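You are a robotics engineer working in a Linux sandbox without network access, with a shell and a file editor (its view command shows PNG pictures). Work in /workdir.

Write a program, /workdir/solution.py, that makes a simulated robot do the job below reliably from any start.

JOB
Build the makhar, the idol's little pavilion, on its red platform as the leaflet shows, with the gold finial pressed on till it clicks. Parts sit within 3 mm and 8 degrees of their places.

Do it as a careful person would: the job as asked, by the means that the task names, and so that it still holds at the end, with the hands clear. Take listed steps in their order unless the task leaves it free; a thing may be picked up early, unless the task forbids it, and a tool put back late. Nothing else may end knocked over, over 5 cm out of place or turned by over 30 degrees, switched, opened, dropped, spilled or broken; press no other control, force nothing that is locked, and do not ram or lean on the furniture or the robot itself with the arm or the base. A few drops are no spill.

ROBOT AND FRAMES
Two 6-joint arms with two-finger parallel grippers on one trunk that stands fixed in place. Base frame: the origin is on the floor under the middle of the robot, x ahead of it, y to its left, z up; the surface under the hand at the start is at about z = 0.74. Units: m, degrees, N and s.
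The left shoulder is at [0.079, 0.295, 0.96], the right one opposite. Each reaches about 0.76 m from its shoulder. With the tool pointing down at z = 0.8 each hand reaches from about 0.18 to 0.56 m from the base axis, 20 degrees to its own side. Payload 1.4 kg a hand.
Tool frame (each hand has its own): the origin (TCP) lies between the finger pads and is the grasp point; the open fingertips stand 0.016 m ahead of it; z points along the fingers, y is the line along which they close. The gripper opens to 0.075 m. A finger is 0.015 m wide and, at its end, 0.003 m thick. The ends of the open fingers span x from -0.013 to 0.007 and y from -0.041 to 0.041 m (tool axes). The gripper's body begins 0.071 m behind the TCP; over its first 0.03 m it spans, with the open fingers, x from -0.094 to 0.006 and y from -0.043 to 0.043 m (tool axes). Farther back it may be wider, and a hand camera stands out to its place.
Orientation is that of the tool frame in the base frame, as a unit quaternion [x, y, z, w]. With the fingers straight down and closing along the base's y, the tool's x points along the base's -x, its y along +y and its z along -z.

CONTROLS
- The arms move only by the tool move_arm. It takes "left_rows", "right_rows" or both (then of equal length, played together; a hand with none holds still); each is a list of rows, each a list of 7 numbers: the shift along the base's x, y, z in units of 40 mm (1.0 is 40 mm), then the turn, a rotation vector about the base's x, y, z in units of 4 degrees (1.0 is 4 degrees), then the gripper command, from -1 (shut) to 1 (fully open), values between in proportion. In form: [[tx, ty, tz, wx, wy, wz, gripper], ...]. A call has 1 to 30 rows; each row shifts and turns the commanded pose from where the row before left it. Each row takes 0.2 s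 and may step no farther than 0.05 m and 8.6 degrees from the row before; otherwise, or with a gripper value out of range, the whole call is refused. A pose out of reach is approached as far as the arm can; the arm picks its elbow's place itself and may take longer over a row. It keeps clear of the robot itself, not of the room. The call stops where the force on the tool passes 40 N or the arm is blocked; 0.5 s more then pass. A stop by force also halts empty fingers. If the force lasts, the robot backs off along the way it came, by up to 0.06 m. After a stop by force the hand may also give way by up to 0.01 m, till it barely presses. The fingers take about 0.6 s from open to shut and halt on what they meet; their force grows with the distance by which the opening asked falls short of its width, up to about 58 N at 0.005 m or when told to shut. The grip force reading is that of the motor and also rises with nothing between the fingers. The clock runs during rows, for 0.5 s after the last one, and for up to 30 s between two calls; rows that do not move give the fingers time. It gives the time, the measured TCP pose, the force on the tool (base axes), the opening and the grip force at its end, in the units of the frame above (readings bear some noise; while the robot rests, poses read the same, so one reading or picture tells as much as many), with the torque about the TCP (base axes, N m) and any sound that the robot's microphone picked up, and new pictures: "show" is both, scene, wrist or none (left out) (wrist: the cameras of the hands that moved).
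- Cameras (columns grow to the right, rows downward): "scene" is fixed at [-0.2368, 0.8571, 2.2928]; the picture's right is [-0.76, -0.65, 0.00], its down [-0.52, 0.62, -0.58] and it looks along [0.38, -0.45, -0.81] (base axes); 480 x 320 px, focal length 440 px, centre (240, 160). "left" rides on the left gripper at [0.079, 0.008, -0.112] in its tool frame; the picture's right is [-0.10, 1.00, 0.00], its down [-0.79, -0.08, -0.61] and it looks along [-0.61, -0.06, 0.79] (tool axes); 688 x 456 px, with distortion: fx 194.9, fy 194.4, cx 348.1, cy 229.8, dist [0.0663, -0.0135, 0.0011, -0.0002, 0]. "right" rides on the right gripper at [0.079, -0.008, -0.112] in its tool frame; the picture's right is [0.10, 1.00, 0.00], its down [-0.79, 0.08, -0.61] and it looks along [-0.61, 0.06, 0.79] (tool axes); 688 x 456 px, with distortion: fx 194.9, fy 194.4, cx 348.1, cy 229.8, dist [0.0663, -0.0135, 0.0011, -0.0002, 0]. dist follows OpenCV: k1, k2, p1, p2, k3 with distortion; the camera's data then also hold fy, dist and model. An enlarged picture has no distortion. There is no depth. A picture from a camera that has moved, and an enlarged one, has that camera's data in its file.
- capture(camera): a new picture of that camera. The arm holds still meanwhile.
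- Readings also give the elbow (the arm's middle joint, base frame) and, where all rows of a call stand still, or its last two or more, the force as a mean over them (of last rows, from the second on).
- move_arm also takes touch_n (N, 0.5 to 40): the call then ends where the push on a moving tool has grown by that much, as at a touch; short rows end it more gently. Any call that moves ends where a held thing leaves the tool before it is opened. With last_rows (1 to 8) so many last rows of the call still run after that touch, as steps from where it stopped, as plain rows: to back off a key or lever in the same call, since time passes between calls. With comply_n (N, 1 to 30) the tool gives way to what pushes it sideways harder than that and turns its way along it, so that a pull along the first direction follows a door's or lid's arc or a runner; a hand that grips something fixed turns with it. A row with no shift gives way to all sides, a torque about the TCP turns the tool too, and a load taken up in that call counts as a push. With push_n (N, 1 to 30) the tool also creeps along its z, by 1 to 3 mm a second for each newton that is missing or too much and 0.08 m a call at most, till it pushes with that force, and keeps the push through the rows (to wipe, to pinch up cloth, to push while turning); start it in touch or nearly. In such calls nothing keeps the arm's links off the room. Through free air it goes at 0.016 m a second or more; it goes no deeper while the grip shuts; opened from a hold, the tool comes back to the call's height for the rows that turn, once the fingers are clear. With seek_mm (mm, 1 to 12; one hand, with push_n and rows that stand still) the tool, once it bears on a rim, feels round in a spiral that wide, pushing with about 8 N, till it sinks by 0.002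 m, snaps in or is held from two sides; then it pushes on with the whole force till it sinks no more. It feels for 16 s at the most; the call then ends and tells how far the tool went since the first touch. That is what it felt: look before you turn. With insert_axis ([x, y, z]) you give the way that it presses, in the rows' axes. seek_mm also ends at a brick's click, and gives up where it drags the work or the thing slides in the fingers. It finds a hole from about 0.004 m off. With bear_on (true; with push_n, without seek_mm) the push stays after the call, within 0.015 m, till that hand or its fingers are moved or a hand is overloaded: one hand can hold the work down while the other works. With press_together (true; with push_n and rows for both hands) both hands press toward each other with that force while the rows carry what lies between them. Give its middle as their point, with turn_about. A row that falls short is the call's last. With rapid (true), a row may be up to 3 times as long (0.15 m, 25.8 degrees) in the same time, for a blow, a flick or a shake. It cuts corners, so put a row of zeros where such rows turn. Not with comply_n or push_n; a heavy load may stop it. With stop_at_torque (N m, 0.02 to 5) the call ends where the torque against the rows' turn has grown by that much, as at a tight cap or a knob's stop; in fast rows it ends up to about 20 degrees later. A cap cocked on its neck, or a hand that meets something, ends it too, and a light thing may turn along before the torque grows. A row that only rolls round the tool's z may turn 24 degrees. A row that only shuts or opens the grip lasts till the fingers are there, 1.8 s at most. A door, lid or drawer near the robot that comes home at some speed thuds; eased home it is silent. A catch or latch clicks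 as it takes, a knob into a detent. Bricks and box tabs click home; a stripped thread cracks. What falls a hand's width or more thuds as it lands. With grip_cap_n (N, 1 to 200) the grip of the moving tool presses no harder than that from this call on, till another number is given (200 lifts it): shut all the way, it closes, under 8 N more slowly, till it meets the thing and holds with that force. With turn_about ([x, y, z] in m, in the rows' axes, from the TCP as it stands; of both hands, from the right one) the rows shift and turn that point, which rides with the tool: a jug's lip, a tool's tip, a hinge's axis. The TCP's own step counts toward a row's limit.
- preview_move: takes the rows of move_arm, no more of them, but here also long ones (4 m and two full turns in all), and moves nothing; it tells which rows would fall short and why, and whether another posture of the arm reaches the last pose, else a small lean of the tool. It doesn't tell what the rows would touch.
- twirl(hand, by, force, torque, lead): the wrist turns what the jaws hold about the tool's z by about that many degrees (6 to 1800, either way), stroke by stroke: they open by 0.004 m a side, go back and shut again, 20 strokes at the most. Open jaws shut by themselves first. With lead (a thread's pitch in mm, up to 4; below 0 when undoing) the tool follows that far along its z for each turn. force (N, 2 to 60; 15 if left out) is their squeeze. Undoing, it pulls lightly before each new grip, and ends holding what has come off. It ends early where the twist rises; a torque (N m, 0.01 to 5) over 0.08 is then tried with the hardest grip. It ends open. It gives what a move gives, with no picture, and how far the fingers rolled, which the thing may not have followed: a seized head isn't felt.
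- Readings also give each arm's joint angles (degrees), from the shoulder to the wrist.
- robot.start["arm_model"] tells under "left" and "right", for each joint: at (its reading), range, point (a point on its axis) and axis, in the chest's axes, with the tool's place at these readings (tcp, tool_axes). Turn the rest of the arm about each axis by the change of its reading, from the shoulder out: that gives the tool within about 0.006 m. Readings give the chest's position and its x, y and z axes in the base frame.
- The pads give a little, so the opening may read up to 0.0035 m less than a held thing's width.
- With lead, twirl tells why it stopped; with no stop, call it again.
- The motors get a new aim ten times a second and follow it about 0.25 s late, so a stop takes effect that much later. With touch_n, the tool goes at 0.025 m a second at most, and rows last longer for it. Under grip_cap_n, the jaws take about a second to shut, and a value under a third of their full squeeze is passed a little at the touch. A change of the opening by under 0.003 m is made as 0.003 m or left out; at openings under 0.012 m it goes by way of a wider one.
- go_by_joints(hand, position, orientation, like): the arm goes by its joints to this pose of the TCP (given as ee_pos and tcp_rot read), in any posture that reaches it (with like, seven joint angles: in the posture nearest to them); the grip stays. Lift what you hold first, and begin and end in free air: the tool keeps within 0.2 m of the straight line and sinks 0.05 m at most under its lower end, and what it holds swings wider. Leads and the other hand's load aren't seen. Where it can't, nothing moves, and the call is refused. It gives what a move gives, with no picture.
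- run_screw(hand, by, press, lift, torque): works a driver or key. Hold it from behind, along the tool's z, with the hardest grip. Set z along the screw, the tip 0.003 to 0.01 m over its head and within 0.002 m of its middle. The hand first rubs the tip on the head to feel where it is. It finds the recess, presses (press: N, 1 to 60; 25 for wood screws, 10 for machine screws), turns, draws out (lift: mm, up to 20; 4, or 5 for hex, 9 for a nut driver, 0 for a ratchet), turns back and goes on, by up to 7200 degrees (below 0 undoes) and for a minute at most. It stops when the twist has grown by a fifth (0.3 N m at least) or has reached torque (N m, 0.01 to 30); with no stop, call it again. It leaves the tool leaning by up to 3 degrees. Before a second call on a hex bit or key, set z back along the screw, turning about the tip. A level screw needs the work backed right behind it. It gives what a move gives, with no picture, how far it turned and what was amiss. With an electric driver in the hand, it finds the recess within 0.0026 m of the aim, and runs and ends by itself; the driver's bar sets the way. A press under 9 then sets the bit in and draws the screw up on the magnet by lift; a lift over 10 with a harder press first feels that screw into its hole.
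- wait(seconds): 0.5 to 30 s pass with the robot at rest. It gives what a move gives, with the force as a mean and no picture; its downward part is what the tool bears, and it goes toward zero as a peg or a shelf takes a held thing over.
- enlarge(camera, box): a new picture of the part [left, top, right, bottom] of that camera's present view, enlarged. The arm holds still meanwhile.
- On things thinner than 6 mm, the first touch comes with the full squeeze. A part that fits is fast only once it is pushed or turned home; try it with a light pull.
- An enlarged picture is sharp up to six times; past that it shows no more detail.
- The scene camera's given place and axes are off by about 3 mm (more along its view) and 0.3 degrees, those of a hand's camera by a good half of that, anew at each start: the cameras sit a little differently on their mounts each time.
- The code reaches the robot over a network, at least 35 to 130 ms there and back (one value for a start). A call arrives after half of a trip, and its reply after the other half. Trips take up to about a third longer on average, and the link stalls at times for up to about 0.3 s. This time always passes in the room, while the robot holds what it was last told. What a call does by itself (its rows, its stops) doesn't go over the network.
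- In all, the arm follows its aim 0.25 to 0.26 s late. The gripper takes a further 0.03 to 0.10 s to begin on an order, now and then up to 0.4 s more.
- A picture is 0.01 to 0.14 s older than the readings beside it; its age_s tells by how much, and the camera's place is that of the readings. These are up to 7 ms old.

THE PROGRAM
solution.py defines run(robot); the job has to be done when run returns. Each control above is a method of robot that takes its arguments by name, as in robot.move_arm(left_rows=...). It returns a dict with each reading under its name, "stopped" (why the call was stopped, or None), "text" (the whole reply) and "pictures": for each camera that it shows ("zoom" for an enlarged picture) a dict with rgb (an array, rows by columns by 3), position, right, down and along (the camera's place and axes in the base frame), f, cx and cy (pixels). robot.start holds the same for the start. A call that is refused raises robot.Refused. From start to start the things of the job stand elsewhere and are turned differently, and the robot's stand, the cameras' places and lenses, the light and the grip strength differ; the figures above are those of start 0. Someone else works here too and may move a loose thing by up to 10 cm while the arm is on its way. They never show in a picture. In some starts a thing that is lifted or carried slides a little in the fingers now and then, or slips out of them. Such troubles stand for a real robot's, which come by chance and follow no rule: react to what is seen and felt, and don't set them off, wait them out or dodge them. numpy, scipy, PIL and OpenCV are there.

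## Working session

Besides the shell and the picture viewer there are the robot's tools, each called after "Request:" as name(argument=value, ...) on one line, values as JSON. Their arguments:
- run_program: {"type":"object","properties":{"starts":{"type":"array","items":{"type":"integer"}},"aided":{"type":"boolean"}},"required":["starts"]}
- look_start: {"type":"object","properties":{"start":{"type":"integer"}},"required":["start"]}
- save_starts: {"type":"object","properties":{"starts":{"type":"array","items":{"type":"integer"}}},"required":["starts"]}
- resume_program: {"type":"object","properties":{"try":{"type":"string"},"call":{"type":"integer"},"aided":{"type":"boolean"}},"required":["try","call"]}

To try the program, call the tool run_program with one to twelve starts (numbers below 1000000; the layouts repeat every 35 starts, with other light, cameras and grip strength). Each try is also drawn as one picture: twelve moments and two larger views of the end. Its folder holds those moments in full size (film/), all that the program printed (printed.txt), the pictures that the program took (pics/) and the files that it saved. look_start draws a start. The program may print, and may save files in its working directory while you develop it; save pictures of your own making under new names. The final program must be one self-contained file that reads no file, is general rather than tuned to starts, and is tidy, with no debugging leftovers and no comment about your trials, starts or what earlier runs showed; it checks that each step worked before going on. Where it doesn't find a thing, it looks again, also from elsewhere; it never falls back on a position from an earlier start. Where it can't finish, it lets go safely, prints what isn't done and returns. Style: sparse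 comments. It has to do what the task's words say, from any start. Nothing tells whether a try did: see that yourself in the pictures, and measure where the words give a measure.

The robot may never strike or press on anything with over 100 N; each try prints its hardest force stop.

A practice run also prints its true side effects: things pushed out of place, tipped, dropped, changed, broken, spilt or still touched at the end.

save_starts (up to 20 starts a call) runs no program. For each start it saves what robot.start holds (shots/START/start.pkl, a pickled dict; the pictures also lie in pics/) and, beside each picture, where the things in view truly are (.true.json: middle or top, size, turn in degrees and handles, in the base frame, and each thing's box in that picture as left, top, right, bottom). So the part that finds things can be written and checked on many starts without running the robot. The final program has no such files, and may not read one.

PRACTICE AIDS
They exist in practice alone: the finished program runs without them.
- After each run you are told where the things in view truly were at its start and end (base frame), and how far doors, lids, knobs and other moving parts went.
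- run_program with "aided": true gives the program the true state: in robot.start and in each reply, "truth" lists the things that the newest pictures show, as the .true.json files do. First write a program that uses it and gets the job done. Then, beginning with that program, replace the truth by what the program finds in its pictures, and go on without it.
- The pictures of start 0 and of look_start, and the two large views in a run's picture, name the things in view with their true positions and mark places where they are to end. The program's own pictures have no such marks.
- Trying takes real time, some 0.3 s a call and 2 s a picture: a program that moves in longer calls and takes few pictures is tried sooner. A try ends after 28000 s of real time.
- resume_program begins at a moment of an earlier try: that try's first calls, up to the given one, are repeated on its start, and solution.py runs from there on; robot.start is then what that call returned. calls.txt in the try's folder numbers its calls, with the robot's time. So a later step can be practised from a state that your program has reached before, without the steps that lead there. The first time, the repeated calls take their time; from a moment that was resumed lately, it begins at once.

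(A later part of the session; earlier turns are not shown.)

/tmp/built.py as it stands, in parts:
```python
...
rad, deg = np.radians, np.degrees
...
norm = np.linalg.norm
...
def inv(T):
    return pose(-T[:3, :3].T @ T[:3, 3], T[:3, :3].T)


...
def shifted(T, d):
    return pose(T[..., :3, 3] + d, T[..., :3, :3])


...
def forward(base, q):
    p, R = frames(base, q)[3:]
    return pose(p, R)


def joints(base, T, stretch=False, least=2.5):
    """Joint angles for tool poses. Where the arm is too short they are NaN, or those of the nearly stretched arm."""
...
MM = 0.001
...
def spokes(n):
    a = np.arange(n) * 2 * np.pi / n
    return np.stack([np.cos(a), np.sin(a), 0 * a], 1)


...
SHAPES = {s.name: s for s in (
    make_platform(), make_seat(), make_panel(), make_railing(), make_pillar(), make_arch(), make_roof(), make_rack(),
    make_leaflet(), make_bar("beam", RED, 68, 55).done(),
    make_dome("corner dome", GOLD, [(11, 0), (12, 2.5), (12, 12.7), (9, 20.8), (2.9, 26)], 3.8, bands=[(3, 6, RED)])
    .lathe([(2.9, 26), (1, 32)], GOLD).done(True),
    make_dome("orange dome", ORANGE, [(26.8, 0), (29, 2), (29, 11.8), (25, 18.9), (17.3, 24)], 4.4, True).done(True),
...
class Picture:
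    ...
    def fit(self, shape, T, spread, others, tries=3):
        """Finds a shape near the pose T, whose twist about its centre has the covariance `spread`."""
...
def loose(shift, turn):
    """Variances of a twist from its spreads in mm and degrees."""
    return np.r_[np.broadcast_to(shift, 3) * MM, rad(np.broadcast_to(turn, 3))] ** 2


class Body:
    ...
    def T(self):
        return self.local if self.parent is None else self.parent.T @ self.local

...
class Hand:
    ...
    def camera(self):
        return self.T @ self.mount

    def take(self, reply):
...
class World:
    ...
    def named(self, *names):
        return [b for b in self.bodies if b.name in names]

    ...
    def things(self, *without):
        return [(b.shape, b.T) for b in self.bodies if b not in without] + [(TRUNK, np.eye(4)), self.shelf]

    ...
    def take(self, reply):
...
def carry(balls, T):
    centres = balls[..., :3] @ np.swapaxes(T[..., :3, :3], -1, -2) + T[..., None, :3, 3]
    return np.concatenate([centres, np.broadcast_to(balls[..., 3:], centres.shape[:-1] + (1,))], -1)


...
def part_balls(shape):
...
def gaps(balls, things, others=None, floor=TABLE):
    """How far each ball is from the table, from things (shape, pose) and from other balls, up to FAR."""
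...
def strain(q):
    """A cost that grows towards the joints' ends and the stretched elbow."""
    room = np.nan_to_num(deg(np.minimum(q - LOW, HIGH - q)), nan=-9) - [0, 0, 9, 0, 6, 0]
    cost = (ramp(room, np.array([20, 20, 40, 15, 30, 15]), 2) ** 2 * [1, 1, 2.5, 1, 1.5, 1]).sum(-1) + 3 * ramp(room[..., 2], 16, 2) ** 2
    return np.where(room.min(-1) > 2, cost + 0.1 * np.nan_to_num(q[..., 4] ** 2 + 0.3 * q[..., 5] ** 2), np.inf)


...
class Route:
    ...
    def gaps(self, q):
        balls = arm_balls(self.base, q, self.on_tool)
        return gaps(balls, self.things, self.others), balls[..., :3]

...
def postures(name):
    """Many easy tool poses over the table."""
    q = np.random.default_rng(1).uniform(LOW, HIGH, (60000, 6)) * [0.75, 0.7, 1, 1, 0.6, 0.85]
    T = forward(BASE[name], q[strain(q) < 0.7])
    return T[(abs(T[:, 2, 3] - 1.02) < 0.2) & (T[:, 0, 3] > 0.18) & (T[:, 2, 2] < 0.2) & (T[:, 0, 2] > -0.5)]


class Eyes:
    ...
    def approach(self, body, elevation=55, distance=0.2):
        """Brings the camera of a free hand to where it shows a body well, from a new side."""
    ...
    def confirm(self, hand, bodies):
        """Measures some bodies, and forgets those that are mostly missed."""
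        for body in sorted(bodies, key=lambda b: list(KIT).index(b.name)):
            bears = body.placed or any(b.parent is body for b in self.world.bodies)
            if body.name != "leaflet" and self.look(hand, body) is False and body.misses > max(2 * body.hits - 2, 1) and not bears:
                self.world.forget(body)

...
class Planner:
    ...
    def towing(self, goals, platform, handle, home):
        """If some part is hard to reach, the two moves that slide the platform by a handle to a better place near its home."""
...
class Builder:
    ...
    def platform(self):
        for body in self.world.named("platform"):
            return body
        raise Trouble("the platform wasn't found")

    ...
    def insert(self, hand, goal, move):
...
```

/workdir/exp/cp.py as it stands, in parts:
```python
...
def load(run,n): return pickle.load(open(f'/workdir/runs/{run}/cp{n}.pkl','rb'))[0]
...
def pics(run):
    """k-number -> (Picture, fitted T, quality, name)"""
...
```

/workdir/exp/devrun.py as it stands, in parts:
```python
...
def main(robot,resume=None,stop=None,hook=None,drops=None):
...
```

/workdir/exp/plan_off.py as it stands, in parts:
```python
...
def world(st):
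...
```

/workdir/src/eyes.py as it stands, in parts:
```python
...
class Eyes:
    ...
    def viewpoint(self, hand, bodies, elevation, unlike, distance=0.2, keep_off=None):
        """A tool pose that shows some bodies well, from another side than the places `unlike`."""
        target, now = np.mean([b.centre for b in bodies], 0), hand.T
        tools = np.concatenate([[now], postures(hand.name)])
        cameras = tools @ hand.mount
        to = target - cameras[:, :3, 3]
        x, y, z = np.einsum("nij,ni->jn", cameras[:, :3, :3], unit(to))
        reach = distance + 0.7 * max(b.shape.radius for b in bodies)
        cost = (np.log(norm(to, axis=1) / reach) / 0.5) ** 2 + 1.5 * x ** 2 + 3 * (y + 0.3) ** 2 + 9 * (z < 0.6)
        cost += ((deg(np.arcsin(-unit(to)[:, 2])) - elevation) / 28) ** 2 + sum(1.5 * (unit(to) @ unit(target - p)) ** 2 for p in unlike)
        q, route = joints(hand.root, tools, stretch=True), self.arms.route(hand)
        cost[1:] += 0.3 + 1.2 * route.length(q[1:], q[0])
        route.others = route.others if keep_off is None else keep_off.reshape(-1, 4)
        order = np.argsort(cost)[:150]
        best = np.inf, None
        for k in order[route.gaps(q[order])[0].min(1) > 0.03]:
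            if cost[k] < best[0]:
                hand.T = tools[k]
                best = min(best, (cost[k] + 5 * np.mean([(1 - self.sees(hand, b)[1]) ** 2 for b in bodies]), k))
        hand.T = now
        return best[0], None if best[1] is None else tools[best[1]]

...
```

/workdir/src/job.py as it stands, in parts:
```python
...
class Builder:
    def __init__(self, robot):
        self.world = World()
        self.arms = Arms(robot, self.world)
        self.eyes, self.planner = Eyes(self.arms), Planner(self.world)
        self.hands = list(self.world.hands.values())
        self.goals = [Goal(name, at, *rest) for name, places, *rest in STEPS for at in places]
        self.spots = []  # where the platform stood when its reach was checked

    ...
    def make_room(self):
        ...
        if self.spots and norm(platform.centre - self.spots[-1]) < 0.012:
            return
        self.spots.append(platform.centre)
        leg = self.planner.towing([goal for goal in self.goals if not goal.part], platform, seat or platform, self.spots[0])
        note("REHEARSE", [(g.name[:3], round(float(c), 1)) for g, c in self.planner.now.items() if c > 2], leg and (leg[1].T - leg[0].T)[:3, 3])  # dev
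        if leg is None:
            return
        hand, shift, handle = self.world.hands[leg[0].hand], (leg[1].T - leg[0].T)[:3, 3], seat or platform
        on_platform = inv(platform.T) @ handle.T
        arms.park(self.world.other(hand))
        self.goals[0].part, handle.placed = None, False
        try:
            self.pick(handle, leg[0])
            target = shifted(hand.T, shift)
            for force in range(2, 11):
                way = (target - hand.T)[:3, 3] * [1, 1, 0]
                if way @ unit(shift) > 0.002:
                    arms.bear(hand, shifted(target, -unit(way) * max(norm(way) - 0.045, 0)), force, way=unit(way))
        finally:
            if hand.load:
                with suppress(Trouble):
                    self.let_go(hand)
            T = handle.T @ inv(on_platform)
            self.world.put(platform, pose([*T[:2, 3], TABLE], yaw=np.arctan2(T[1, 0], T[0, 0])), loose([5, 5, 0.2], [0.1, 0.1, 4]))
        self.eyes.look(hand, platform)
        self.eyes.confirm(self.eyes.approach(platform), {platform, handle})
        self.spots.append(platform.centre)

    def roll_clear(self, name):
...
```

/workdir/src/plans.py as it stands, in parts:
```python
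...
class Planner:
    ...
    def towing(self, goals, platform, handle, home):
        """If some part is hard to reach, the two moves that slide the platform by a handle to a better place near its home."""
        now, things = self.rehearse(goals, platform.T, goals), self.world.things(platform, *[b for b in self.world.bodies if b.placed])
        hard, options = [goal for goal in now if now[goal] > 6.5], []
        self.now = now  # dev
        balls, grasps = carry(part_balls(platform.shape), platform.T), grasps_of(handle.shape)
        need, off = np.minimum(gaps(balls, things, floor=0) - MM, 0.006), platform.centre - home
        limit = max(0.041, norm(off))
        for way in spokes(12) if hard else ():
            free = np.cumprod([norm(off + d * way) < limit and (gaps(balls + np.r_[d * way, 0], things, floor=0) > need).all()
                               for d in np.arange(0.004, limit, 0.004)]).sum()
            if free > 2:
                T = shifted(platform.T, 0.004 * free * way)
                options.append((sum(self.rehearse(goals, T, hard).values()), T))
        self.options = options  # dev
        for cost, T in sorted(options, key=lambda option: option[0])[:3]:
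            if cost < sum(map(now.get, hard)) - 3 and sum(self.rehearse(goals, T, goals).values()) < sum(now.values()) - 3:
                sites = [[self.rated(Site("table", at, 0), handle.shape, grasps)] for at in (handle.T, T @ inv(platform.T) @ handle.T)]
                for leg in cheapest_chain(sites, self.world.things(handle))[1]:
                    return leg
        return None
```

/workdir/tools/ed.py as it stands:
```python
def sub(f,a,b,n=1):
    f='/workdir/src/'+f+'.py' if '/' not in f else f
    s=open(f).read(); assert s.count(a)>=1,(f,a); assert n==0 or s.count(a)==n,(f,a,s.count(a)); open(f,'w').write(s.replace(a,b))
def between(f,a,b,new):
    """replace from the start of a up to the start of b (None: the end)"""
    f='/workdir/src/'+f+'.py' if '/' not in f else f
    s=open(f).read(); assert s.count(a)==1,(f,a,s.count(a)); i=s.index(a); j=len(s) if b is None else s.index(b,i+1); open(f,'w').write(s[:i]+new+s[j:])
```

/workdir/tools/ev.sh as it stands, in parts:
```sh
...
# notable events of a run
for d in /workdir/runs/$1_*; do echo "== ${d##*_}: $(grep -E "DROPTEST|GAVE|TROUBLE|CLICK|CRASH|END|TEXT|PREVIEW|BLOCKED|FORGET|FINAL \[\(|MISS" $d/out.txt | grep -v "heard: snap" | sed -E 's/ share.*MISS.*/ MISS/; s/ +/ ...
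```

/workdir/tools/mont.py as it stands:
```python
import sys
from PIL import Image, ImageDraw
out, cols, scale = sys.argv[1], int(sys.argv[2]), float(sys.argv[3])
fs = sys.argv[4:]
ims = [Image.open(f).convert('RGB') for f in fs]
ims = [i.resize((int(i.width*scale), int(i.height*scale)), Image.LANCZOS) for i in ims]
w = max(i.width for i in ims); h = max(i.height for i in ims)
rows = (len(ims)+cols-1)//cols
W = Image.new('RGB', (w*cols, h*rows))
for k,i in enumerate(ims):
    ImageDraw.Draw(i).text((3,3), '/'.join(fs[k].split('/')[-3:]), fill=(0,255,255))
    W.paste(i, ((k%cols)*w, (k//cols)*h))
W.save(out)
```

View /tmp/a.png

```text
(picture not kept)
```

```bash
cd /workdir; awk '$1>=1010 && $1<=1032' runs/054_start339/out.txt | cut -c1-220; sed -n 1016,1031p runs/054_start339/calls.txt | cut -c1-160
```

```text
1010 LOOK right orange dome share 1.00 n 151 q 0.95 s 4 [-0.2   0.31 -0.1   1.26 -0.35 -0.  ]  #437
1011 LOOK right green dome share 0.64 n 71 q 0.75 s 2 [ 0.17  0.12 -0.26  1.26 -0.06 -0.  ]  #438
1012 LOOK right finial share 0.82 n 80 q 0.89 s 0 [-0.05 -0.17 -0.11  0.29 -0.28 -0.  ]  #439
1012 FINAL [('pillar', 0, array([1.01, 0.26])), ('beam', 0, array([0.61, 0.34])), ('arch', 0, array([0.24, 0.4 ])), ('corner dome', 0, array([0.47, 0.51])), ('corner dome', 0, array([1.19, 0.62]))]
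1014 TRAVEL right 2 [ 0.32 -0.05  1.01] [ 1.71 -1.52 -1.51 -0.08  0.32 -0.18] care 1
1015 LOOK right platform share 0.40 n 240 q 0.87 s 3 [-0.58  1.21  0.57 -0.09  0.05  0.07]  #440
1016 LOOK right pillar share 0.64 n 251 q 0.87 s 4 [-0.3   0.32 -0.33  0.24 -0.2   0.  ]  #441
1017 LOOK right arch share 0.80 n 102 q 0.74 s 5 [-0.34 -1.47 -0.01 -0.16  0.19 -0.36]  #442
1018 LOOK right corner dome share 0.96 n 133 q 0.96 s 0 [ 0.01 -0.1   0.02  0.03 -0.19 -0.  ]  #443
1018 LOOK right corner dome share 1.00 n 132 q 0.90 s 3 [-0.65  0.3   0.01  0.48  0.26  0.01]  #444
1018 FINAL [('beam', 0, array([0.61, 0.34]))]
1020 TEXT stopped in row 10 (left hand): the arm was blocked; the commanded pose is now the measured one ['stops so far: 1']
1021 LOOK left platform share 0.32 n 185 q 0.19 s 3 [-1.21  0.62 -1.26  0.09  0.04 -0.15] MISS #445
1022 LOOK left beam share 0.79 n 59 q 0.08 s 14 [-0.11 -1.4   3.16 -0.18 -0.35 -0.05] MISS #446
1022 FINAL [('beam', 1, array([0.61, 0.34]))]
1022 LOOK left platform share 0.32 n 185 q 0.19 s 3 [-1.21  0.62 -1.26  0.09  0.04 -0.15] MISS #447
1022 LOOK left beam share 0.79 n 59 q 0.08 s 14 [-0.11 -1.4   3.16 -0.18 -0.35 -0.05] MISS #448
1022 FINAL [('beam', 2, array([0.61, 0.34]))]
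1024 TRAVEL right 2 [0.33 0.04 1.  ] [-0.75  1.04  2.52  0.11 -0.54 -0.05] care 1
1026 LOOK right platform share 0.36 n 176 q 0.86 s 2 [-0.87  0.19 -0.77 -0.01  0.33  0.05]  #449
1026 FINAL [('beam', 2, array([0.61, 0.34]))]
1026 GAVE UP
1028 TRAVEL left 2 [0.26 0.44 1.03] [ 1.56  1.11  8.9   0.3  -0.81 -0.17] care 1
1031 TRAVEL right 2 [ 0.28 -0.41  1.03] [ 0.58  0.5  -1.12  0.21  0.13  0.17] care 1
1031 END placed 19 real 1467 cpu 47 sim 926 mem 147
1016 909.4 s enlarge
1017 909.4 s enlarge
1018 909.5 s enlarge
1019 910.1 s preview_move
1020 913.2 s move_arm
1021 913.2 s enlarge
1022 913.4 s enlarge
1023 914.5 s preview_move
1024 917.2 s move_arm
1025 918.0 s go_by_joints
1026 918.0 s enlarge
1027 918.1 s preview_move
1028 921.0 s move_arm
1029 921.7 s go_by_joints
1030 921.8 s preview_move
1031 926.7 s move_arm
```

```bash
cd /workdir && cat > exp/ev.py <<'E'
from cp import *
def events(run):
    f=open(f'/workdir/runs/{run}/events.pkl','rb')
    while True:
        try: yield pickle.load(f)
        except EOFError: return
def takes(run): return [(n,a[0][1]) for n,name,a in events(run) if name=='take']
if __name__=='__main__':
    for n,r in takes(sys.argv[1]):
        if int(sys.argv[2])<=n<=int(sys.argv[3]):
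            h=sys.argv[4]; print(n,r['time_s'],r[h+'_ee_pos'],r[h+'_joint angles'],r[h+'_ft_force'],r[h+'_torque'],r['stopped'] and r['text'][-250:])
E
export PYTHONPATH=exp:src:$PYTHONPATH; python exp/ev.py 054_start339 1012 1031 left; grep "TRAVEL left" runs/054_start339/out.txt | tail -3; grep -h "the arm was blocked;" runs/*/out.txt | grep TEXT | cut -c1-120; grep -l "the arm was blocked;" runs/*/out.txt; ls runs/054_start339/pics | tail -8; ls runs/054_start339/cp* | tail -3
```

```text
1014 909.2 [0.5185, 0.2965, 0.831] [-6.4, 73.2, 0.0, 26.1, 87.1, 72.0, 4.6] [6.7, 1.2, -0.9] [0.03, 0.08, -0.04] None
1020 913.2 [0.464, 0.3698, 0.9915] [-22.9, 36.0, 0.0, 60.0, 83.8, 45.0, -53.1] [-6.5, -3.8, -4.7] [0.06, -0.1, 0.0] about the tool's z of: [60.0, -180.0]
chest position: [-0.0001, -0.0, 0.96]
chest axes: [[1.0, 0.0, 0.0], [0.0, 1.0, 0.0], [0.0, 0.0, 1.0]]
stops so far: 1
stopped in row 10 (left hand): the arm was blocked; the commanded pose is now the measured one
1024 917.2 [0.4639, 0.3697, 0.9941] [-22.9, 36.0, 0.0, 59.3, 84.4, 45.0, -53.1] [-6.1, -3.1, -3.7] [0.03, -0.11, 0.0] None
1025 918.0 [0.4639, 0.3697, 0.9942] [-22.9, 36.0, 0.0, 59.3, 84.4, 45.0, -53.1] [-6.1, -3.5, -4.7] [0.08, -0.12, -0.01] None
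1028 921.0 [0.2657, 0.4263, 1.0366] [-30.8, -0.7, 0.0, 91.7, 83.8, 89.0, -7.8] [-0.6, -2.6, -2.0] [-0.01, -0.13, -0.04] None
1029 921.7 [0.2662, 0.4261, 1.0366] [-30.8, -0.7, 0.0, 91.7, 83.7, 88.8, -8.0] [0.2, -1.0, -0.1] [0.0, 0.01, 0.0] None
1031 926.7 [0.2661, 0.4261, 1.0366] [-30.8, -0.7, 0.0, 91.7, 83.7, 88.8, -7.9] [0.5, 0.7, -0.5] [-0.03, -0.03, -0.02] None
960 TRAVEL left 2 [0.45 0.14 1.08] [-0.81 -1.11 -0.29  0.65 -0.3  -0.54] care 1
980 TRAVEL left 3 [0.52 0.31 0.85] [ -0.4   -3.06 -16.03   0.19  -0.45  -0.39] care 1
1028 TRAVEL left 2 [0.26 0.44 1.03] [ 1.56  1.11  8.9   0.3  -0.81 -0.17] care 1
201 TEXT stopped in row 2 (left hand): the arm was blocked; the commanded pose is now the measured one ['stops so far: 1
214 TEXT stopped in row 2 (left hand): the arm was blocked; the commanded pose is now the measured one ['stops so far: 2
202 TEXT stopped in row 2 (left hand): the arm was blocked; the commanded pose is now the measured one ['stops so far: 1
766 TEXT stopped in row 4 (right hand): the arm was blocked; the commanded pose is now the measured one ['the right fore
768 TEXT stopped in row 3 (right hand): the arm was blocked; the commanded pose is now the measured one ['the right fore
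772 TEXT stopped in row 4 (right hand): the arm was blocked; the commanded pose is now the measured one ['the right fore
724 TEXT stopped in row 18 (right hand): the arm was blocked; the commanded pose is now the measured one ['the right for
823 TEXT stopped in row 27 (right hand): the arm was blocked; the commanded pose is now the measured one ['the right for
1020 TEXT stopped in row 10 (left hand): the arm was blocked; the commanded pose is now the measured one ['stops so far:
runs/020_start15/out.txt
runs/020_start9/out.txt
runs/021_start55/out.txt
runs/021_start9/out.txt
runs/054_start339/out.txt
995_zoom.json
995_zoom.png
996_zoom.json
996_zoom.png
997_zoom.json
997_zoom.png
998_zoom.json
998_zoom.png
runs/054_start339/cp852.pkl
runs/054_start339/cp886.pkl
runs/054_start339/cp920.pkl
```

```bash
cd /workdir && export PYTHONPATH=exp:src:$PYTHONPATH; awk '$1>=950 && $1<=1000' runs/054_start339/out.txt | grep -v "STEP\|LOOK right" | cut -c1-150; cat runs/054_start339/pics/1021_zoom.json | tr -d ' \n' | cut -c1-420; echo; cat runs/054_start339/pics/1022_zoom.json | tr -d ' \n' | cut -c1-420; echo; python - <<'E'
from cp import *
g=pics('054_start339')
for k in (445,446): print(g.log[k][2][:3].T)
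E
python exp/ev.py 054_start339 975 985 left
```

```text
952 BEAR left 2.5 [ 0.48  0.2   0.32  0.   -0.16  0.24] [0.9, -0.9, 3.1] w 20.6
952 SEATED [ 0.54  0.24  1.36  0.   -0.16  0.24]
957 LOOK left finial share 1.00 n 103 q 0.99 s 0 [-0.81  0.35 -0.06  0.14  0.25  0.  ]  #401
958 PLACED finial [1.87 0.16] [0.63 0.43 1.71 0.16 0.02 0.  ] 0
958 PICK finial left rest [0.48 0.13 1.04] lean 30 grasp [-6.03  0.   22.64] [ 0.5  -0.   -0.87]
960 TRAVEL left 2 [0.45 0.14 1.08] [-0.81 -1.11 -0.29  0.65 -0.3  -0.54] care 1
961 LOOK left finial share 1.00 n 113 q 0.89 s 1 [0.42 0.05 0.2  0.11 0.55 0.  ]  #403
963 LOOK left finial share 1.00 n 110 q 0.91 s 1 [ 0.02 -0.09 -0.49  0.21  0.45  0.  ]  #404
965 WIDTH 20.6 for 22.0
966 LOOK left finial share 0.80 n 76 q 0.96 s 0 [ 0.43 -0.12  0.26  0.03  0.33  0.  ]  #405
966 HELD [2.32 0.11] width 20.6
967 BEAR left 6 [ 0.03  0.42  1.16 -0.18  0.03  0.05] [5.3, -2.6, 10.9] w 20.6
968 BEAR left 9 [-0.27 -0.01  0.99  0.05  0.02 -0.1 ] [-1.5, 1.1, 8.5] w 20.6
969 BEAR left 12 [-0.54  0.07  0.7   0.06  0.12 -0.01] [3.2, -1.6, 13.5] w 20.6
970 TEXT None ['heard: snap']
970 BEAR left 15 [-0.85  0.78 -0.71  0.01  0.22 -0.06] [4.1, -2.0, 17.2] w 20.6
971 BEAR left 7.5 [-0.32  0.36  0.25 -0.11  0.11  0.12] [4.9, -2.6, 9.6] w 20.6
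972 BEAR left 2 [-0.02 -0.1   0.59 -0.24 -0.09  0.02] [1.8, -0.8, 3.6] w 20.6
972 CLICK True
977 LOOK left finial share 1.00 n 111 q 0.92 s 1 [ 0.52  0.76  0.68  0.56  0.35 -0.  ]  #406
978 PLACED finial [0.83 0.3 ] [-0.1   0.05  0.82 -0.13  0.27 -0.  ] 0
980 TRAVEL left 3 [0.52 0.31 0.85] [ -0.4   -3.06 -16.03   0.19  -0.45  -0.39] care 1
981 LOOK left platform share 0.27 n 161 q 0.09 s 2 [ 1.1  -0.22 -0.08 -0.02 -0.09  0.06] MISS #408
982 LOOK left back panel share 0.69 n 97 q 0.10 s 1 [-0.88  0.16 -0.76 -0.01 -0.85  0.  ] MISS #409
982 LEAN -0.0 foot 0.5 1
982 LOOK left platform share 0.27 n 161 q 0.09 s 2 [ 1.1  -0.22 -0.08 -0.02 -0.09  0.06] MISS #410
983 LOOK left back panel share 0.69 n 69 q 0.41 s 20 [-36.54 -16.37  -0.32 -23.1   -6.96  -1.55] MISS #411
985 TRAVEL right 3 [0.32 0.13 0.95] [ 1.48 -0.24 -1.67 -0.08 -0.03 -0.16] care 1
987 PLACED back panel [0.91 0.6 ] [ 0.18 -0.16 -0.88 -0.44 -0.28  0.3 ] 0
988 LOOK left platform share 0.27 n 165 q 0.54 s 11 [-0.41 -2.16  0.67 -0.45 -0.19 -0.27] MISS #414
989 LOOK left back panel share 0.69 n 65 q 0.93 s 34 [14.09  2.52  4.31  0.2  -0.64 -0.46] 3 #415
989 LEAN -0.1 foot 12.7 0
990 LOOK left platform share 0.34 n 190 q 0.49 s 11 [-0.29 -2.87 -0.18 -0.51 -0.19 -0.43] MISS #416
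990 LOOK left back panel share 0.48 n 66 q 0.95 s 0 [ 1.29 -2.29 -0.55 -0.03 -0.07 -0.28]  #417
993 TRAVEL right 4 [ 0.51 -0.06  0.92] [ 0.    1.36 -1.   -0.29  0.24 -0.23] care 1
995 PLACED back panel [1.93 0.39] [-1.64  0.74 -0.69  0.32  0.09 -0.21] 0
996 LEAN -0.0 foot 1.0 0
997 TRAVEL right 2 [ 0.51 -0.06  0.94] [ 0.02 -0.21  0.8  -0.21 -0.05 -0.02] care 1


[[ 0.709  0.659 -0.251]
 [ 0.28   0.064  0.958]
 [ 0.648 -0.749 -0.139]
 [ 0.377  0.483  1.016]]
[[ 0.709  0.659 -0.251]
 [ 0.28   0.064  0.958]
 [ 0.648 -0.749 -0.139]
 [ 0.377  0.483  1.016]]
975 884.1 [0.4675, 0.136, 1.0458] [22.2, 27.9, 0.0, 55.1, 72.5, 92.8, 8.1] [-0.8, 0.5, -2.6] [-0.05, -0.06, -0.08] None
976 885.6 [0.4554, 0.1394, 1.0679] [22.4, 26.9, 0.0, 51.3, 77.4, 92.8, 8.2] [-6.7, 3.5, -7.2] [-0.08, -0.07, -0.1] None
980 891.1 [0.5173, 0.297, 0.8332] [-6.5, 73.3, 0.0, 25.5, 87.8, 72.0, 4.5] [11.6, 2.1, -1.4] [-0.02, 0.12, -0.05] None
985 897.0 [0.518, 0.2968, 0.8305] [-6.5, 73.4, 0.0, 25.8, 87.2, 72.0, 4.5] [9.3, 1.5, -0.2] [0.01, 0.05, -0.07] Nonecat: runs/054_start339/pics/1021_zoom.json: No such file or directory
cat: runs/054_start339/pics/1022_zoom.json: No such file or directory
```

```bash
cd /workdir; export PYTHONPATH=exp:src:$PYTHONPATH; python - <<'E'
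from ev import *
import re
run='054_start339'
cps=sorted(int(re.findall(r'cp(\d+)',f)[0]) for f in glob.glob(f'/workdir/runs/{run}/cp*.pkl'))
def show(h): e=h.error; return f'zero {deg(e[6:12]).round(1)} sag {deg(e[12:17]).round(1)} root {(e[23:26]/MM).round()} {deg(e[26:29]).round(1)} tool {(e[29:32]/MM).round()} {deg(e[32:35]).round(1)}'
for n in (cps[0],cps[8],cps[-1]): print(n,show(load(run,n).world.hands['left']))
B=load(run,cps[-1]); h=B.world.hands['left']
for n,r in takes(run):
    if n in (976,980,985,1020,1028):
        B.world.take(r); print(n,'read',h.read[:3,3],'true',h.T[:3,3],deg(h.q).round(),deg(joints(h.root,h.T,stretch=True)).round(),deg(joints(h.base,h.T,stretch=True)).round(),strain(joints(h.base,h.T,stretch=True)).round(1),'cam',h.camera[:3,3])
print([(b.name,b.T[:3,3]) for b in B.world.named('leaflet','board','platform')])
E
ls runs/054_start339/pics | sort -n | tail -6;  python tools/mont.py /tmp/a.png 3 0.7 runs/054_start339/k/408.jpg runs/054_start339/k/409.jpg runs/054_start339/k/414.jpg runs/054_start339/k/415.jpg runs/054_start339/k/416.jpg runs/054_start339/k/417.jpg
```

```text
132 zero [ 0.1 -0.1 -0.7 -4.7 -0.5  2.6] sag [ 0.6  0.1  0.6  0.7 -0. ] root [-21.   2.   0.] [-0.2 -0.6  0.1] tool [ 1.  1. -0.] [-0.4  0.1  0.6]
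482 zero [ 0.2  0.1  0.1 -5.3 -0.2  2.6] sag [ 0.4  0.1  0.5  0.5 -0.1] root [-20.   1.   3.] [-0.2 -0.7  0.2] tool [ 0.  0. -2.] [-0.  -0.1  0.6]
920 zero [ 0.2  0.3  0.1 -5.2 -0.3  2.6] sag [ 0.3 -0.   0.6  0.8 -0.1] root [-21.   1.   3.] [-0.2 -0.9  0.2] tool [ 1.  0. -1.] [-0.1 -0.2  0.6]
976 read [0.455 0.139 1.068] true [0.454 0.138 1.078] [-22.  27.  51.  77.   3.  -8.] [-22.  26.  52.  72.   3.  -5.] [-23.  21.  59.  70.   3.  -6.] 0.0 cam [0.341 0.18  1.134]
980 read [0.517 0.297 0.833] true [0.516 0.304 0.831] [  6.  73.  26.  88. -18.  -4.] [  7.  72.  28.  81. -19.  -1.] [  7.  61.  48.  72. -18.  -1.] 0.4 cam [0.438 0.336 0.933]
985 read [0.518 0.297 0.831] true [0.517 0.304 0.828] [  6.  73.  26.  87. -18.  -4.] [  7.  72.  28.  81. -18.  -1.] [  7.  62.  48.  71. -18.  -1.] 0.4 cam [0.438 0.336 0.93 ]
1020 read [0.464 0.37  0.992] true [0.461 0.383 0.992] [ 23.  36.  60.  84. -45.  53.] [ 24.  36.  61.  79. -46.  57.] [ 25.  31.  67.  78. -46.  59.] 0.2 cam [0.377 0.483 1.016]
1028 read [0.266 0.426 1.037] true [0.262 0.441 1.039] [31. -1. 92. 84. -1.  8.] [32. -1. 92. 79. -2. 12.] [34. -5. 94. 80. -3. 14.] 0.3 cam [0.169 0.417 1.131]
[('platform', array([0.485, 0.13 , 0.74 ])), ('board', array([0.473, 0.4  , 0.74 ])), ('leaflet', array([0.67 , 0.04 , 0.747]))]
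1075_zoom.json
1075_zoom.png
1076_zoom.json
1076_zoom.png
1080_zoom.json
1080_zoom.png
```

View /tmp/a.png

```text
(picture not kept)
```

```bash
cd /workdir; export PYTHONPATH=exp:src:$PYTHONPATH; python - <<'E'
from cp import *
import json
run='054_start339'
files=sorted(glob.glob(f'/workdir/runs/{run}/pics/*_zoom.json'),key=lambda f:int(f.split('/')[-1].split('_')[0]))
g=pics(run)
for k in (406,408,409,411,414,415,416,445,446):
    f=files[g.log[k][1][0]]; d=json.load(open(f))
    print(k,f[-14:],{a:(np.round(b,3).tolist() if not isinstance(b,str) else b) for a,b in d.items() if a not in ('right','down')})
E
sed -n 979,990p runs/054_start339/calls.txt
```

```text
406 1030_zoom.json {'position': [0.342, 0.175, 1.138], 'along': [0.842, -0.276, -0.464], 'f': 1057.0, 'cx': 349.7, 'cy': 450.9, 'age_s': 0.108}
408 1034_zoom.json {'position': [0.447, 0.324, 0.947], 'along': [0.54, -0.195, -0.819], 'f': 513.5, 'cx': 716.3, 'cy': 477.2, 'age_s': 0.094}
409 1035_zoom.json {'position': [0.447, 0.325, 0.948], 'along': [0.54, -0.195, -0.819], 'f': 586.2, 'cx': 867.5, 'cy': 305.9, 'age_s': 0.111}
411 1036_zoom.json {'position': [0.448, 0.325, 0.947], 'along': [0.544, -0.195, -0.816], 'f': 571.3, 'cx': 859.4, 'cy': 303.8, 'age_s': 0.095}
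414 1042_zoom.json {'position': [0.448, 0.324, 0.946], 'along': [0.547, -0.195, -0.814], 'f': 510.7, 'cx': 720.2, 'cy': 477.0, 'age_s': 0.118}
415 1043_zoom.json {'position': [0.448, 0.324, 0.946], 'along': [0.547, -0.195, -0.814], 'f': 574.9, 'cx': 868.2, 'cy': 302.8, 'age_s': 0.092}
416 1044_zoom.json {'position': [0.448, 0.324, 0.946], 'along': [0.547, -0.195, -0.814], 'f': 502.5, 'cx': 716.4, 'cy': 469.5, 'age_s': 0.115}
445 1075_zoom.json {'position': [0.376, 0.47, 1.024], 'along': [0.654, -0.732, -0.19], 'f': 696.4, 'cx': 432.4, 'cy': 753.1, 'age_s': 0.12}
446 1076_zoom.json {'position': [0.376, 0.47, 1.024], 'along': [0.654, -0.732, -0.19], 'f': 1156.5, 'cx': 712.7, 'cy': 573.8, 'age_s': 0.106}
979 886.2 s preview_move
980 891.1 s move_arm
981 891.1 s enlarge
982 891.3 s enlarge
983 891.5 s enlarge
984 892.2 s preview_move
985 897.0 s move_arm
986 897.1 s enlarge
987 897.1 s enlarge
988 897.4 s enlarge
989 897.5 s enlarge
990 897.6 s enlarge
```

```bash
cd /workdir && export PYTHONPATH=exp:src:$PYTHONPATH; cat > exp/jointoff.py <<'E'
from ev import *
run='054_start339'; g=pics(run); B=load(run,920); W=B.world; h=W.hands['left']; T=dict(takes(run))
names=('platform','pillar','back panel','railing','seat','beam','roof')
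def score(p,cam):
    p.T=cam; tot=n=0
    for b in W.named(*names):
        try: f=p.fit(b.shape,b.T,np.diag(loose(1.5,.3)),W.things(b))
        except Exception: continue
        tot+=f.quality*f.count; n+=f.count
    return tot/max(n,150)
for k,n in ((408,980),(409,980),(414,985),(445,1020),(446,1020)):
    W.take(T[n]); q=joints(h.root,h.T,stretch=True); p=g(k)[0]; out=[]
    for j in (1,2,3,4):
        s=[(score(p,forward(h.root,q+rad(d)*np.eye(6)[j])@h.mount),d) for d in np.arange(-20,21,1.5)]
        out.append((j+1,round(max(s)[0],2),float(max(s)[1])))
    print(k,out,flush=True)
E
timeout 550 python exp/jointoff.py 2>&1 | sed 's/np.float64//g'
```

```text
408 [(2, (0.25), -11.0), (3, (0.81), -11.0), (4, (0.34), -8.0), (5, (0.19), 20.5)]
409 [(2, (0.27), -17.0), (3, (0.87), -11.0), (4, (0.34), -8.0), (5, (0.21), -17.0)]
414 [(2, (0.37), 1.0), (3, (0.72), 2.5), (4, (0.76), 2.5), (5, (0.33), 1.0)]
445 [(2, (0.24), 16.0), (3, (0.83), 10.0), (4, (0.31), 10.0), (5, (0.19), 13.0)]
446 [(2, (0.18), 10.0), (3, (0.88), 10.0), (4, (0.3), 10.0), (5, (0.15), 11.5)]
```

```bash
cd /workdir && PYTHONPATH=tools python - <<'E'
from ed import *
sub('eyes','tools = np.concatenate([[now], postures(hand.name)])','tools = np.concatenate([[now], shifted(postures(hand.name), hand.root - hand.base)])')
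sub('plans','''        for way in spokes(12) if hard else ():
            free = np.cumprod([norm(off + d * way) < limit and (gaps(balls + np.r_[d * way, 0], things, floor=0) > need).all()
                               for d in np.arange(0.004, limit, 0.004)]).sum()
''','''        for way in spokes(12 if norm(off) < 0.012 else 36) if hard else ():
            free = np.cumprod([norm(off + d * way) < max(0.041, norm(off) - d / 2) and (gaps(balls + np.r_[d * way, 0], things, floor=0) > need).all()
                               for d in np.arange(0.004, norm(off) + 0.041, 0.004)]).sum()
''')
sub('plans','''        limit = max(0.041, norm(off))
''','')
sub('job','''        on_platform = inv(platform.T) @ handle.T
''','''        on_platform = inv(platform.T) @ handle.T
        self.spots.append(platform.centre + shift)
''')
sub('job','''        self.eyes.confirm(self.eyes.approach(platform), {platform, handle})
        self.spots.append(platform.centre)
''','''        self.eyes.confirm(self.eyes.approach(platform), {platform, handle})
''')
sub('job','# where the platform stood when its reach was checked','# places of the platform for which the reach was checked')
E
cat > exp/mover_off.py <<'E'
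"""the platform displaced at random: is the build feasible after towing?"""
from cp import *
import re
rnd=np.random.default_rng(int(sys.argv[1]))
def bad(c): return [(g.name[:4],round(float(v))) for g,v in c.items() if v>9]
for run in sys.argv[3:]:
    cps=sorted(int(re.findall(r'cp(\d+)',f)[0]) for f in glob.glob(f'/workdir/runs/{run}/cp*.pkl'))
    for k in range(int(sys.argv[2])):
        B=load(run,cps[0]); W=B.world; P=B.platform
        for b in W.bodies: b.shape=SHAPES[b.name]
        home=P.centre; t=time.process_time()
        for _ in range(500):
            a=rnd.uniform(0,6.3); d=rnd.uniform(.03,.1)*np.array([np.cos(a),np.sin(a),0])
            if run.endswith('370') and k==0: d=np.array([.043,.013,0]); break
            if d[0]>0 and gaps(carry(part_balls(P.shape),shifted(P.T,d)),W.things(P),floor=0).min()>0.002: break
        else: print(run,'no room'); break
        P.local=shifted(P.T,d); out=[]
        for again in range(2):
            leg=B.planner.towing(B.goals,P,P,home); out.append(bad(B.planner.now))
            if not leg: break
            P.local=shifted(P.T,(leg[1].T-leg[0].T)[:3,3]); out.append(((P.centre-home)[:2]/MM).round())
        print(run,int(run.split('start')[1])%35,home[:2],(d[:2]/MM).round(),*out,'%.0fs'%(time.process_time()-t),flush=True)
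E
export PYTHONPATH=exp:src:$PYTHONPATH OPENBLAS_NUM_THREADS=1; (timeout 550 python exp/mover_off.py 1 3 054_start370 054_start323 054_start349 054_start324 > /tmp/p1.txt 2>&1 &) ; timeout 550 python exp/mover_off.py 2 2 054_start331 054_start339 038_start141 038_start144 038_start145 038_start150 038_start152 038_start158 > /tmp/p2.txt 2>&1; sleep 20; cat /tmp/p1.txt /tmp/p2.txt
```

```text
054_start370 20 [0.562 0.11 ] [43. 13.] [('back', 20)] [-36. -16.] [] 13s
054_start370 20 [0.562 0.11 ] [65. 17.] [('back', 20)] [-33. -19.] [] 13s
054_start370 20 [0.562 0.11 ] [47. -0.] [('back', 20)] [-36. -15.] [] 13s
054_start323 8 [0.547 0.122] [42.  9.] [('back', 20), ('corn', 10)] [-41.  -5.] [] 21s
054_start323 8 [0.547 0.122] [40. 12.] [('back', 20)] [-38.  -2.] [] 22s
054_start323 8 [0.547 0.122] [ 29. -11.] [('back', 20)] [-39. -11.] [] 40s
054_start349 34 [ 0.533 -0.096] [35.  4.] [('back', 20)] [-41.   4.] [] 15s
054_start349 34 [ 0.533 -0.096] [28. 25.] [('back', 20)] [-40.   1.] [] 13s
054_start349 34 [ 0.533 -0.096] [16. 27.] [('back', 10)] [-40.   7.] [] 14s
054_start324 9 [0.489 0.066] [38. 17.] [('corn', 10)] [-41.   3.] [] 22s
054_start324 9 [0.489 0.066] [ 61. -12.] [('corn', 15)] [-38.   5.] [] 24s
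054_start324 9 [0.489 0.066] [ 18. -29.] [] 4s
054_start331 16 [0.467 0.125] [ 15. -33.] [] 6s
054_start331 16 [0.467 0.125] [ 76. -15.] [] 9s
054_start339 24 [0.484 0.129] [ 40. -46.] [('back', 20)] [-15. -36.] [] 20s
054_start339 24 [0.484 0.129] [ 58. -45.] [('back', 20)] [-13. -32.] [] 26s
038_start141 1 [ 0.55  -0.046] [26. 19.] [('back', 20)] [-38.  -4.] [] 50s
038_start141 1 [ 0.55  -0.046] [26. 22.] [('back', 20)] [-38.  -1.] [] 43s
038_start144 4 [ 0.412 -0.081] [61. -6.] [] 3s
038_start144 4 [ 0.412 -0.081] [42. 16.] [] 3s
038_start145 5 [ 0.43  -0.111] [39. 17.] [] 2s
038_start145 5 [ 0.43  -0.111] [41. 25.] [] 3s
038_start150 10 [ 0.47  -0.056] [ 72. -10.] [] 12s
038_start150 10 [ 0.47  -0.056] [33. -6.] [] 12s
038_start152 12 [0.471 0.008] [24. 19.] [] 9s
038_start152 12 [0.471 0.008] [ 44. -16.] [] 7s
038_start158 18 [ 0.451 -0.106] [33. 47.] [] 5s
038_start158 18 [ 0.451 -0.106] [48. -8.] [] [-12.  14.] [] 13s
```

```bash
cd /workdir && cat > solution.py <<'E'
import sys
sys.path.insert(0,'/workdir/exp')
import devrun
def hook(B,job,*more):
    B.spots=B.spots[:1]
    B.run()
def run(robot):
    devrun.main(robot,resume='/workdir/runs/054_start370/cp150.pkl',stop='pillar',hook=hook)
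E
sed -n 149,152p runs/054_start370/calls.txt
```

```text
149 91.1 s move_arm
150 91.2 s enlarge
151 96.7 s preview_move
152 100.3 s move_arm
```

Request:
resume_program(try="054_start370", call=150)

```text
start 370: the program ran to its end; ended at 300 s after 194 calls; force stops 0; side effects: none; picture: runs/055_start370/film.png
truly, at the start (base frame, m): red platform middle [0.558, 0.109, 0.759], turned -95.0 degrees; yellow seat middle [0.403, 0.29, 0.761], turned -90.0 degrees; green back panel middle [0.512, -0.283, 0.812], turned -1.0 degrees; green railing middle [0.469, -0.072, 0.779], turned -91.0 degrees; green railing middle [0.468, -0.172, 0.779], turned -91.0 degrees; cream pillar middle [0.639, -0.294, 0.859], turned -91.0 degrees; cream pillar middle [0.64, -0.214, 0.859], turned -91.0 degrees; cream pillar middle [0.64, -0.134, 0.859], turned -91.0 degrees; cream pillar middle [0.641, -0.054, 0.859], turned -91.0 degrees; red beam middle [0.364, -0.121, 0.766], turned -91.0 degrees; orange arch middle [0.523, -0.128, 0.783], turned -91.0 degrees; red beam middle [0.418, -0.122, 0.766], turned -91.0 degrees; orange arch middle [0.727, -0.208, 0.766], turned -78.0 degrees; red roof middle [0.593, 0.365, 0.794], turned -90.0 degrees; yellow corner dome middle [0.38, 0.583, 0.756], turned -61.0 degrees; yellow corner dome middle [0.386, 0.514, 0.768], turned 129.0 degrees
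truly, at the end (base frame, m): red platform middle [0.529, 0.096, 0.759], turned -94.0 degrees; yellow seat middle [0.534, 0.095, 0.777], turned -94.0 degrees; green back panel middle [0.584, 0.093, 0.816], turned 86.0 degrees; green railing middle [0.535, 0.173, 0.783], turned -4.0 degrees; green railing middle [0.524, 0.018, 0.783], turned -4.0 degrees; cream pillar middle [0.639, -0.294, 0.859], turned -91.0 degrees; cream pillar middle [0.639, -0.214, 0.859], turned -91.0 degrees; cream pillar middle [0.64, -0.134, 0.859], turned -91.0 degrees; cream pillar middle [0.641, -0.054, 0.859], turned -91.0 degrees; red beam middle [0.364, -0.121, 0.766], turned -91.0 degrees; orange arch middle [0.523, -0.128, 0.783], turned -91.0 degrees; red beam middle [0.418, -0.122, 0.766], turned -91.0 degrees; orange arch middle [0.727, -0.208, 0.766], turned -78.0 degrees; red roof middle [0.593, 0.365, 0.794], turned -90.0 degrees; yellow corner dome middle [0.38, 0.583, 0.756], turned -61.0 degrees; yellow corner dome middle [0.386, 0.514, 0.768], turned 129.0 degrees
```

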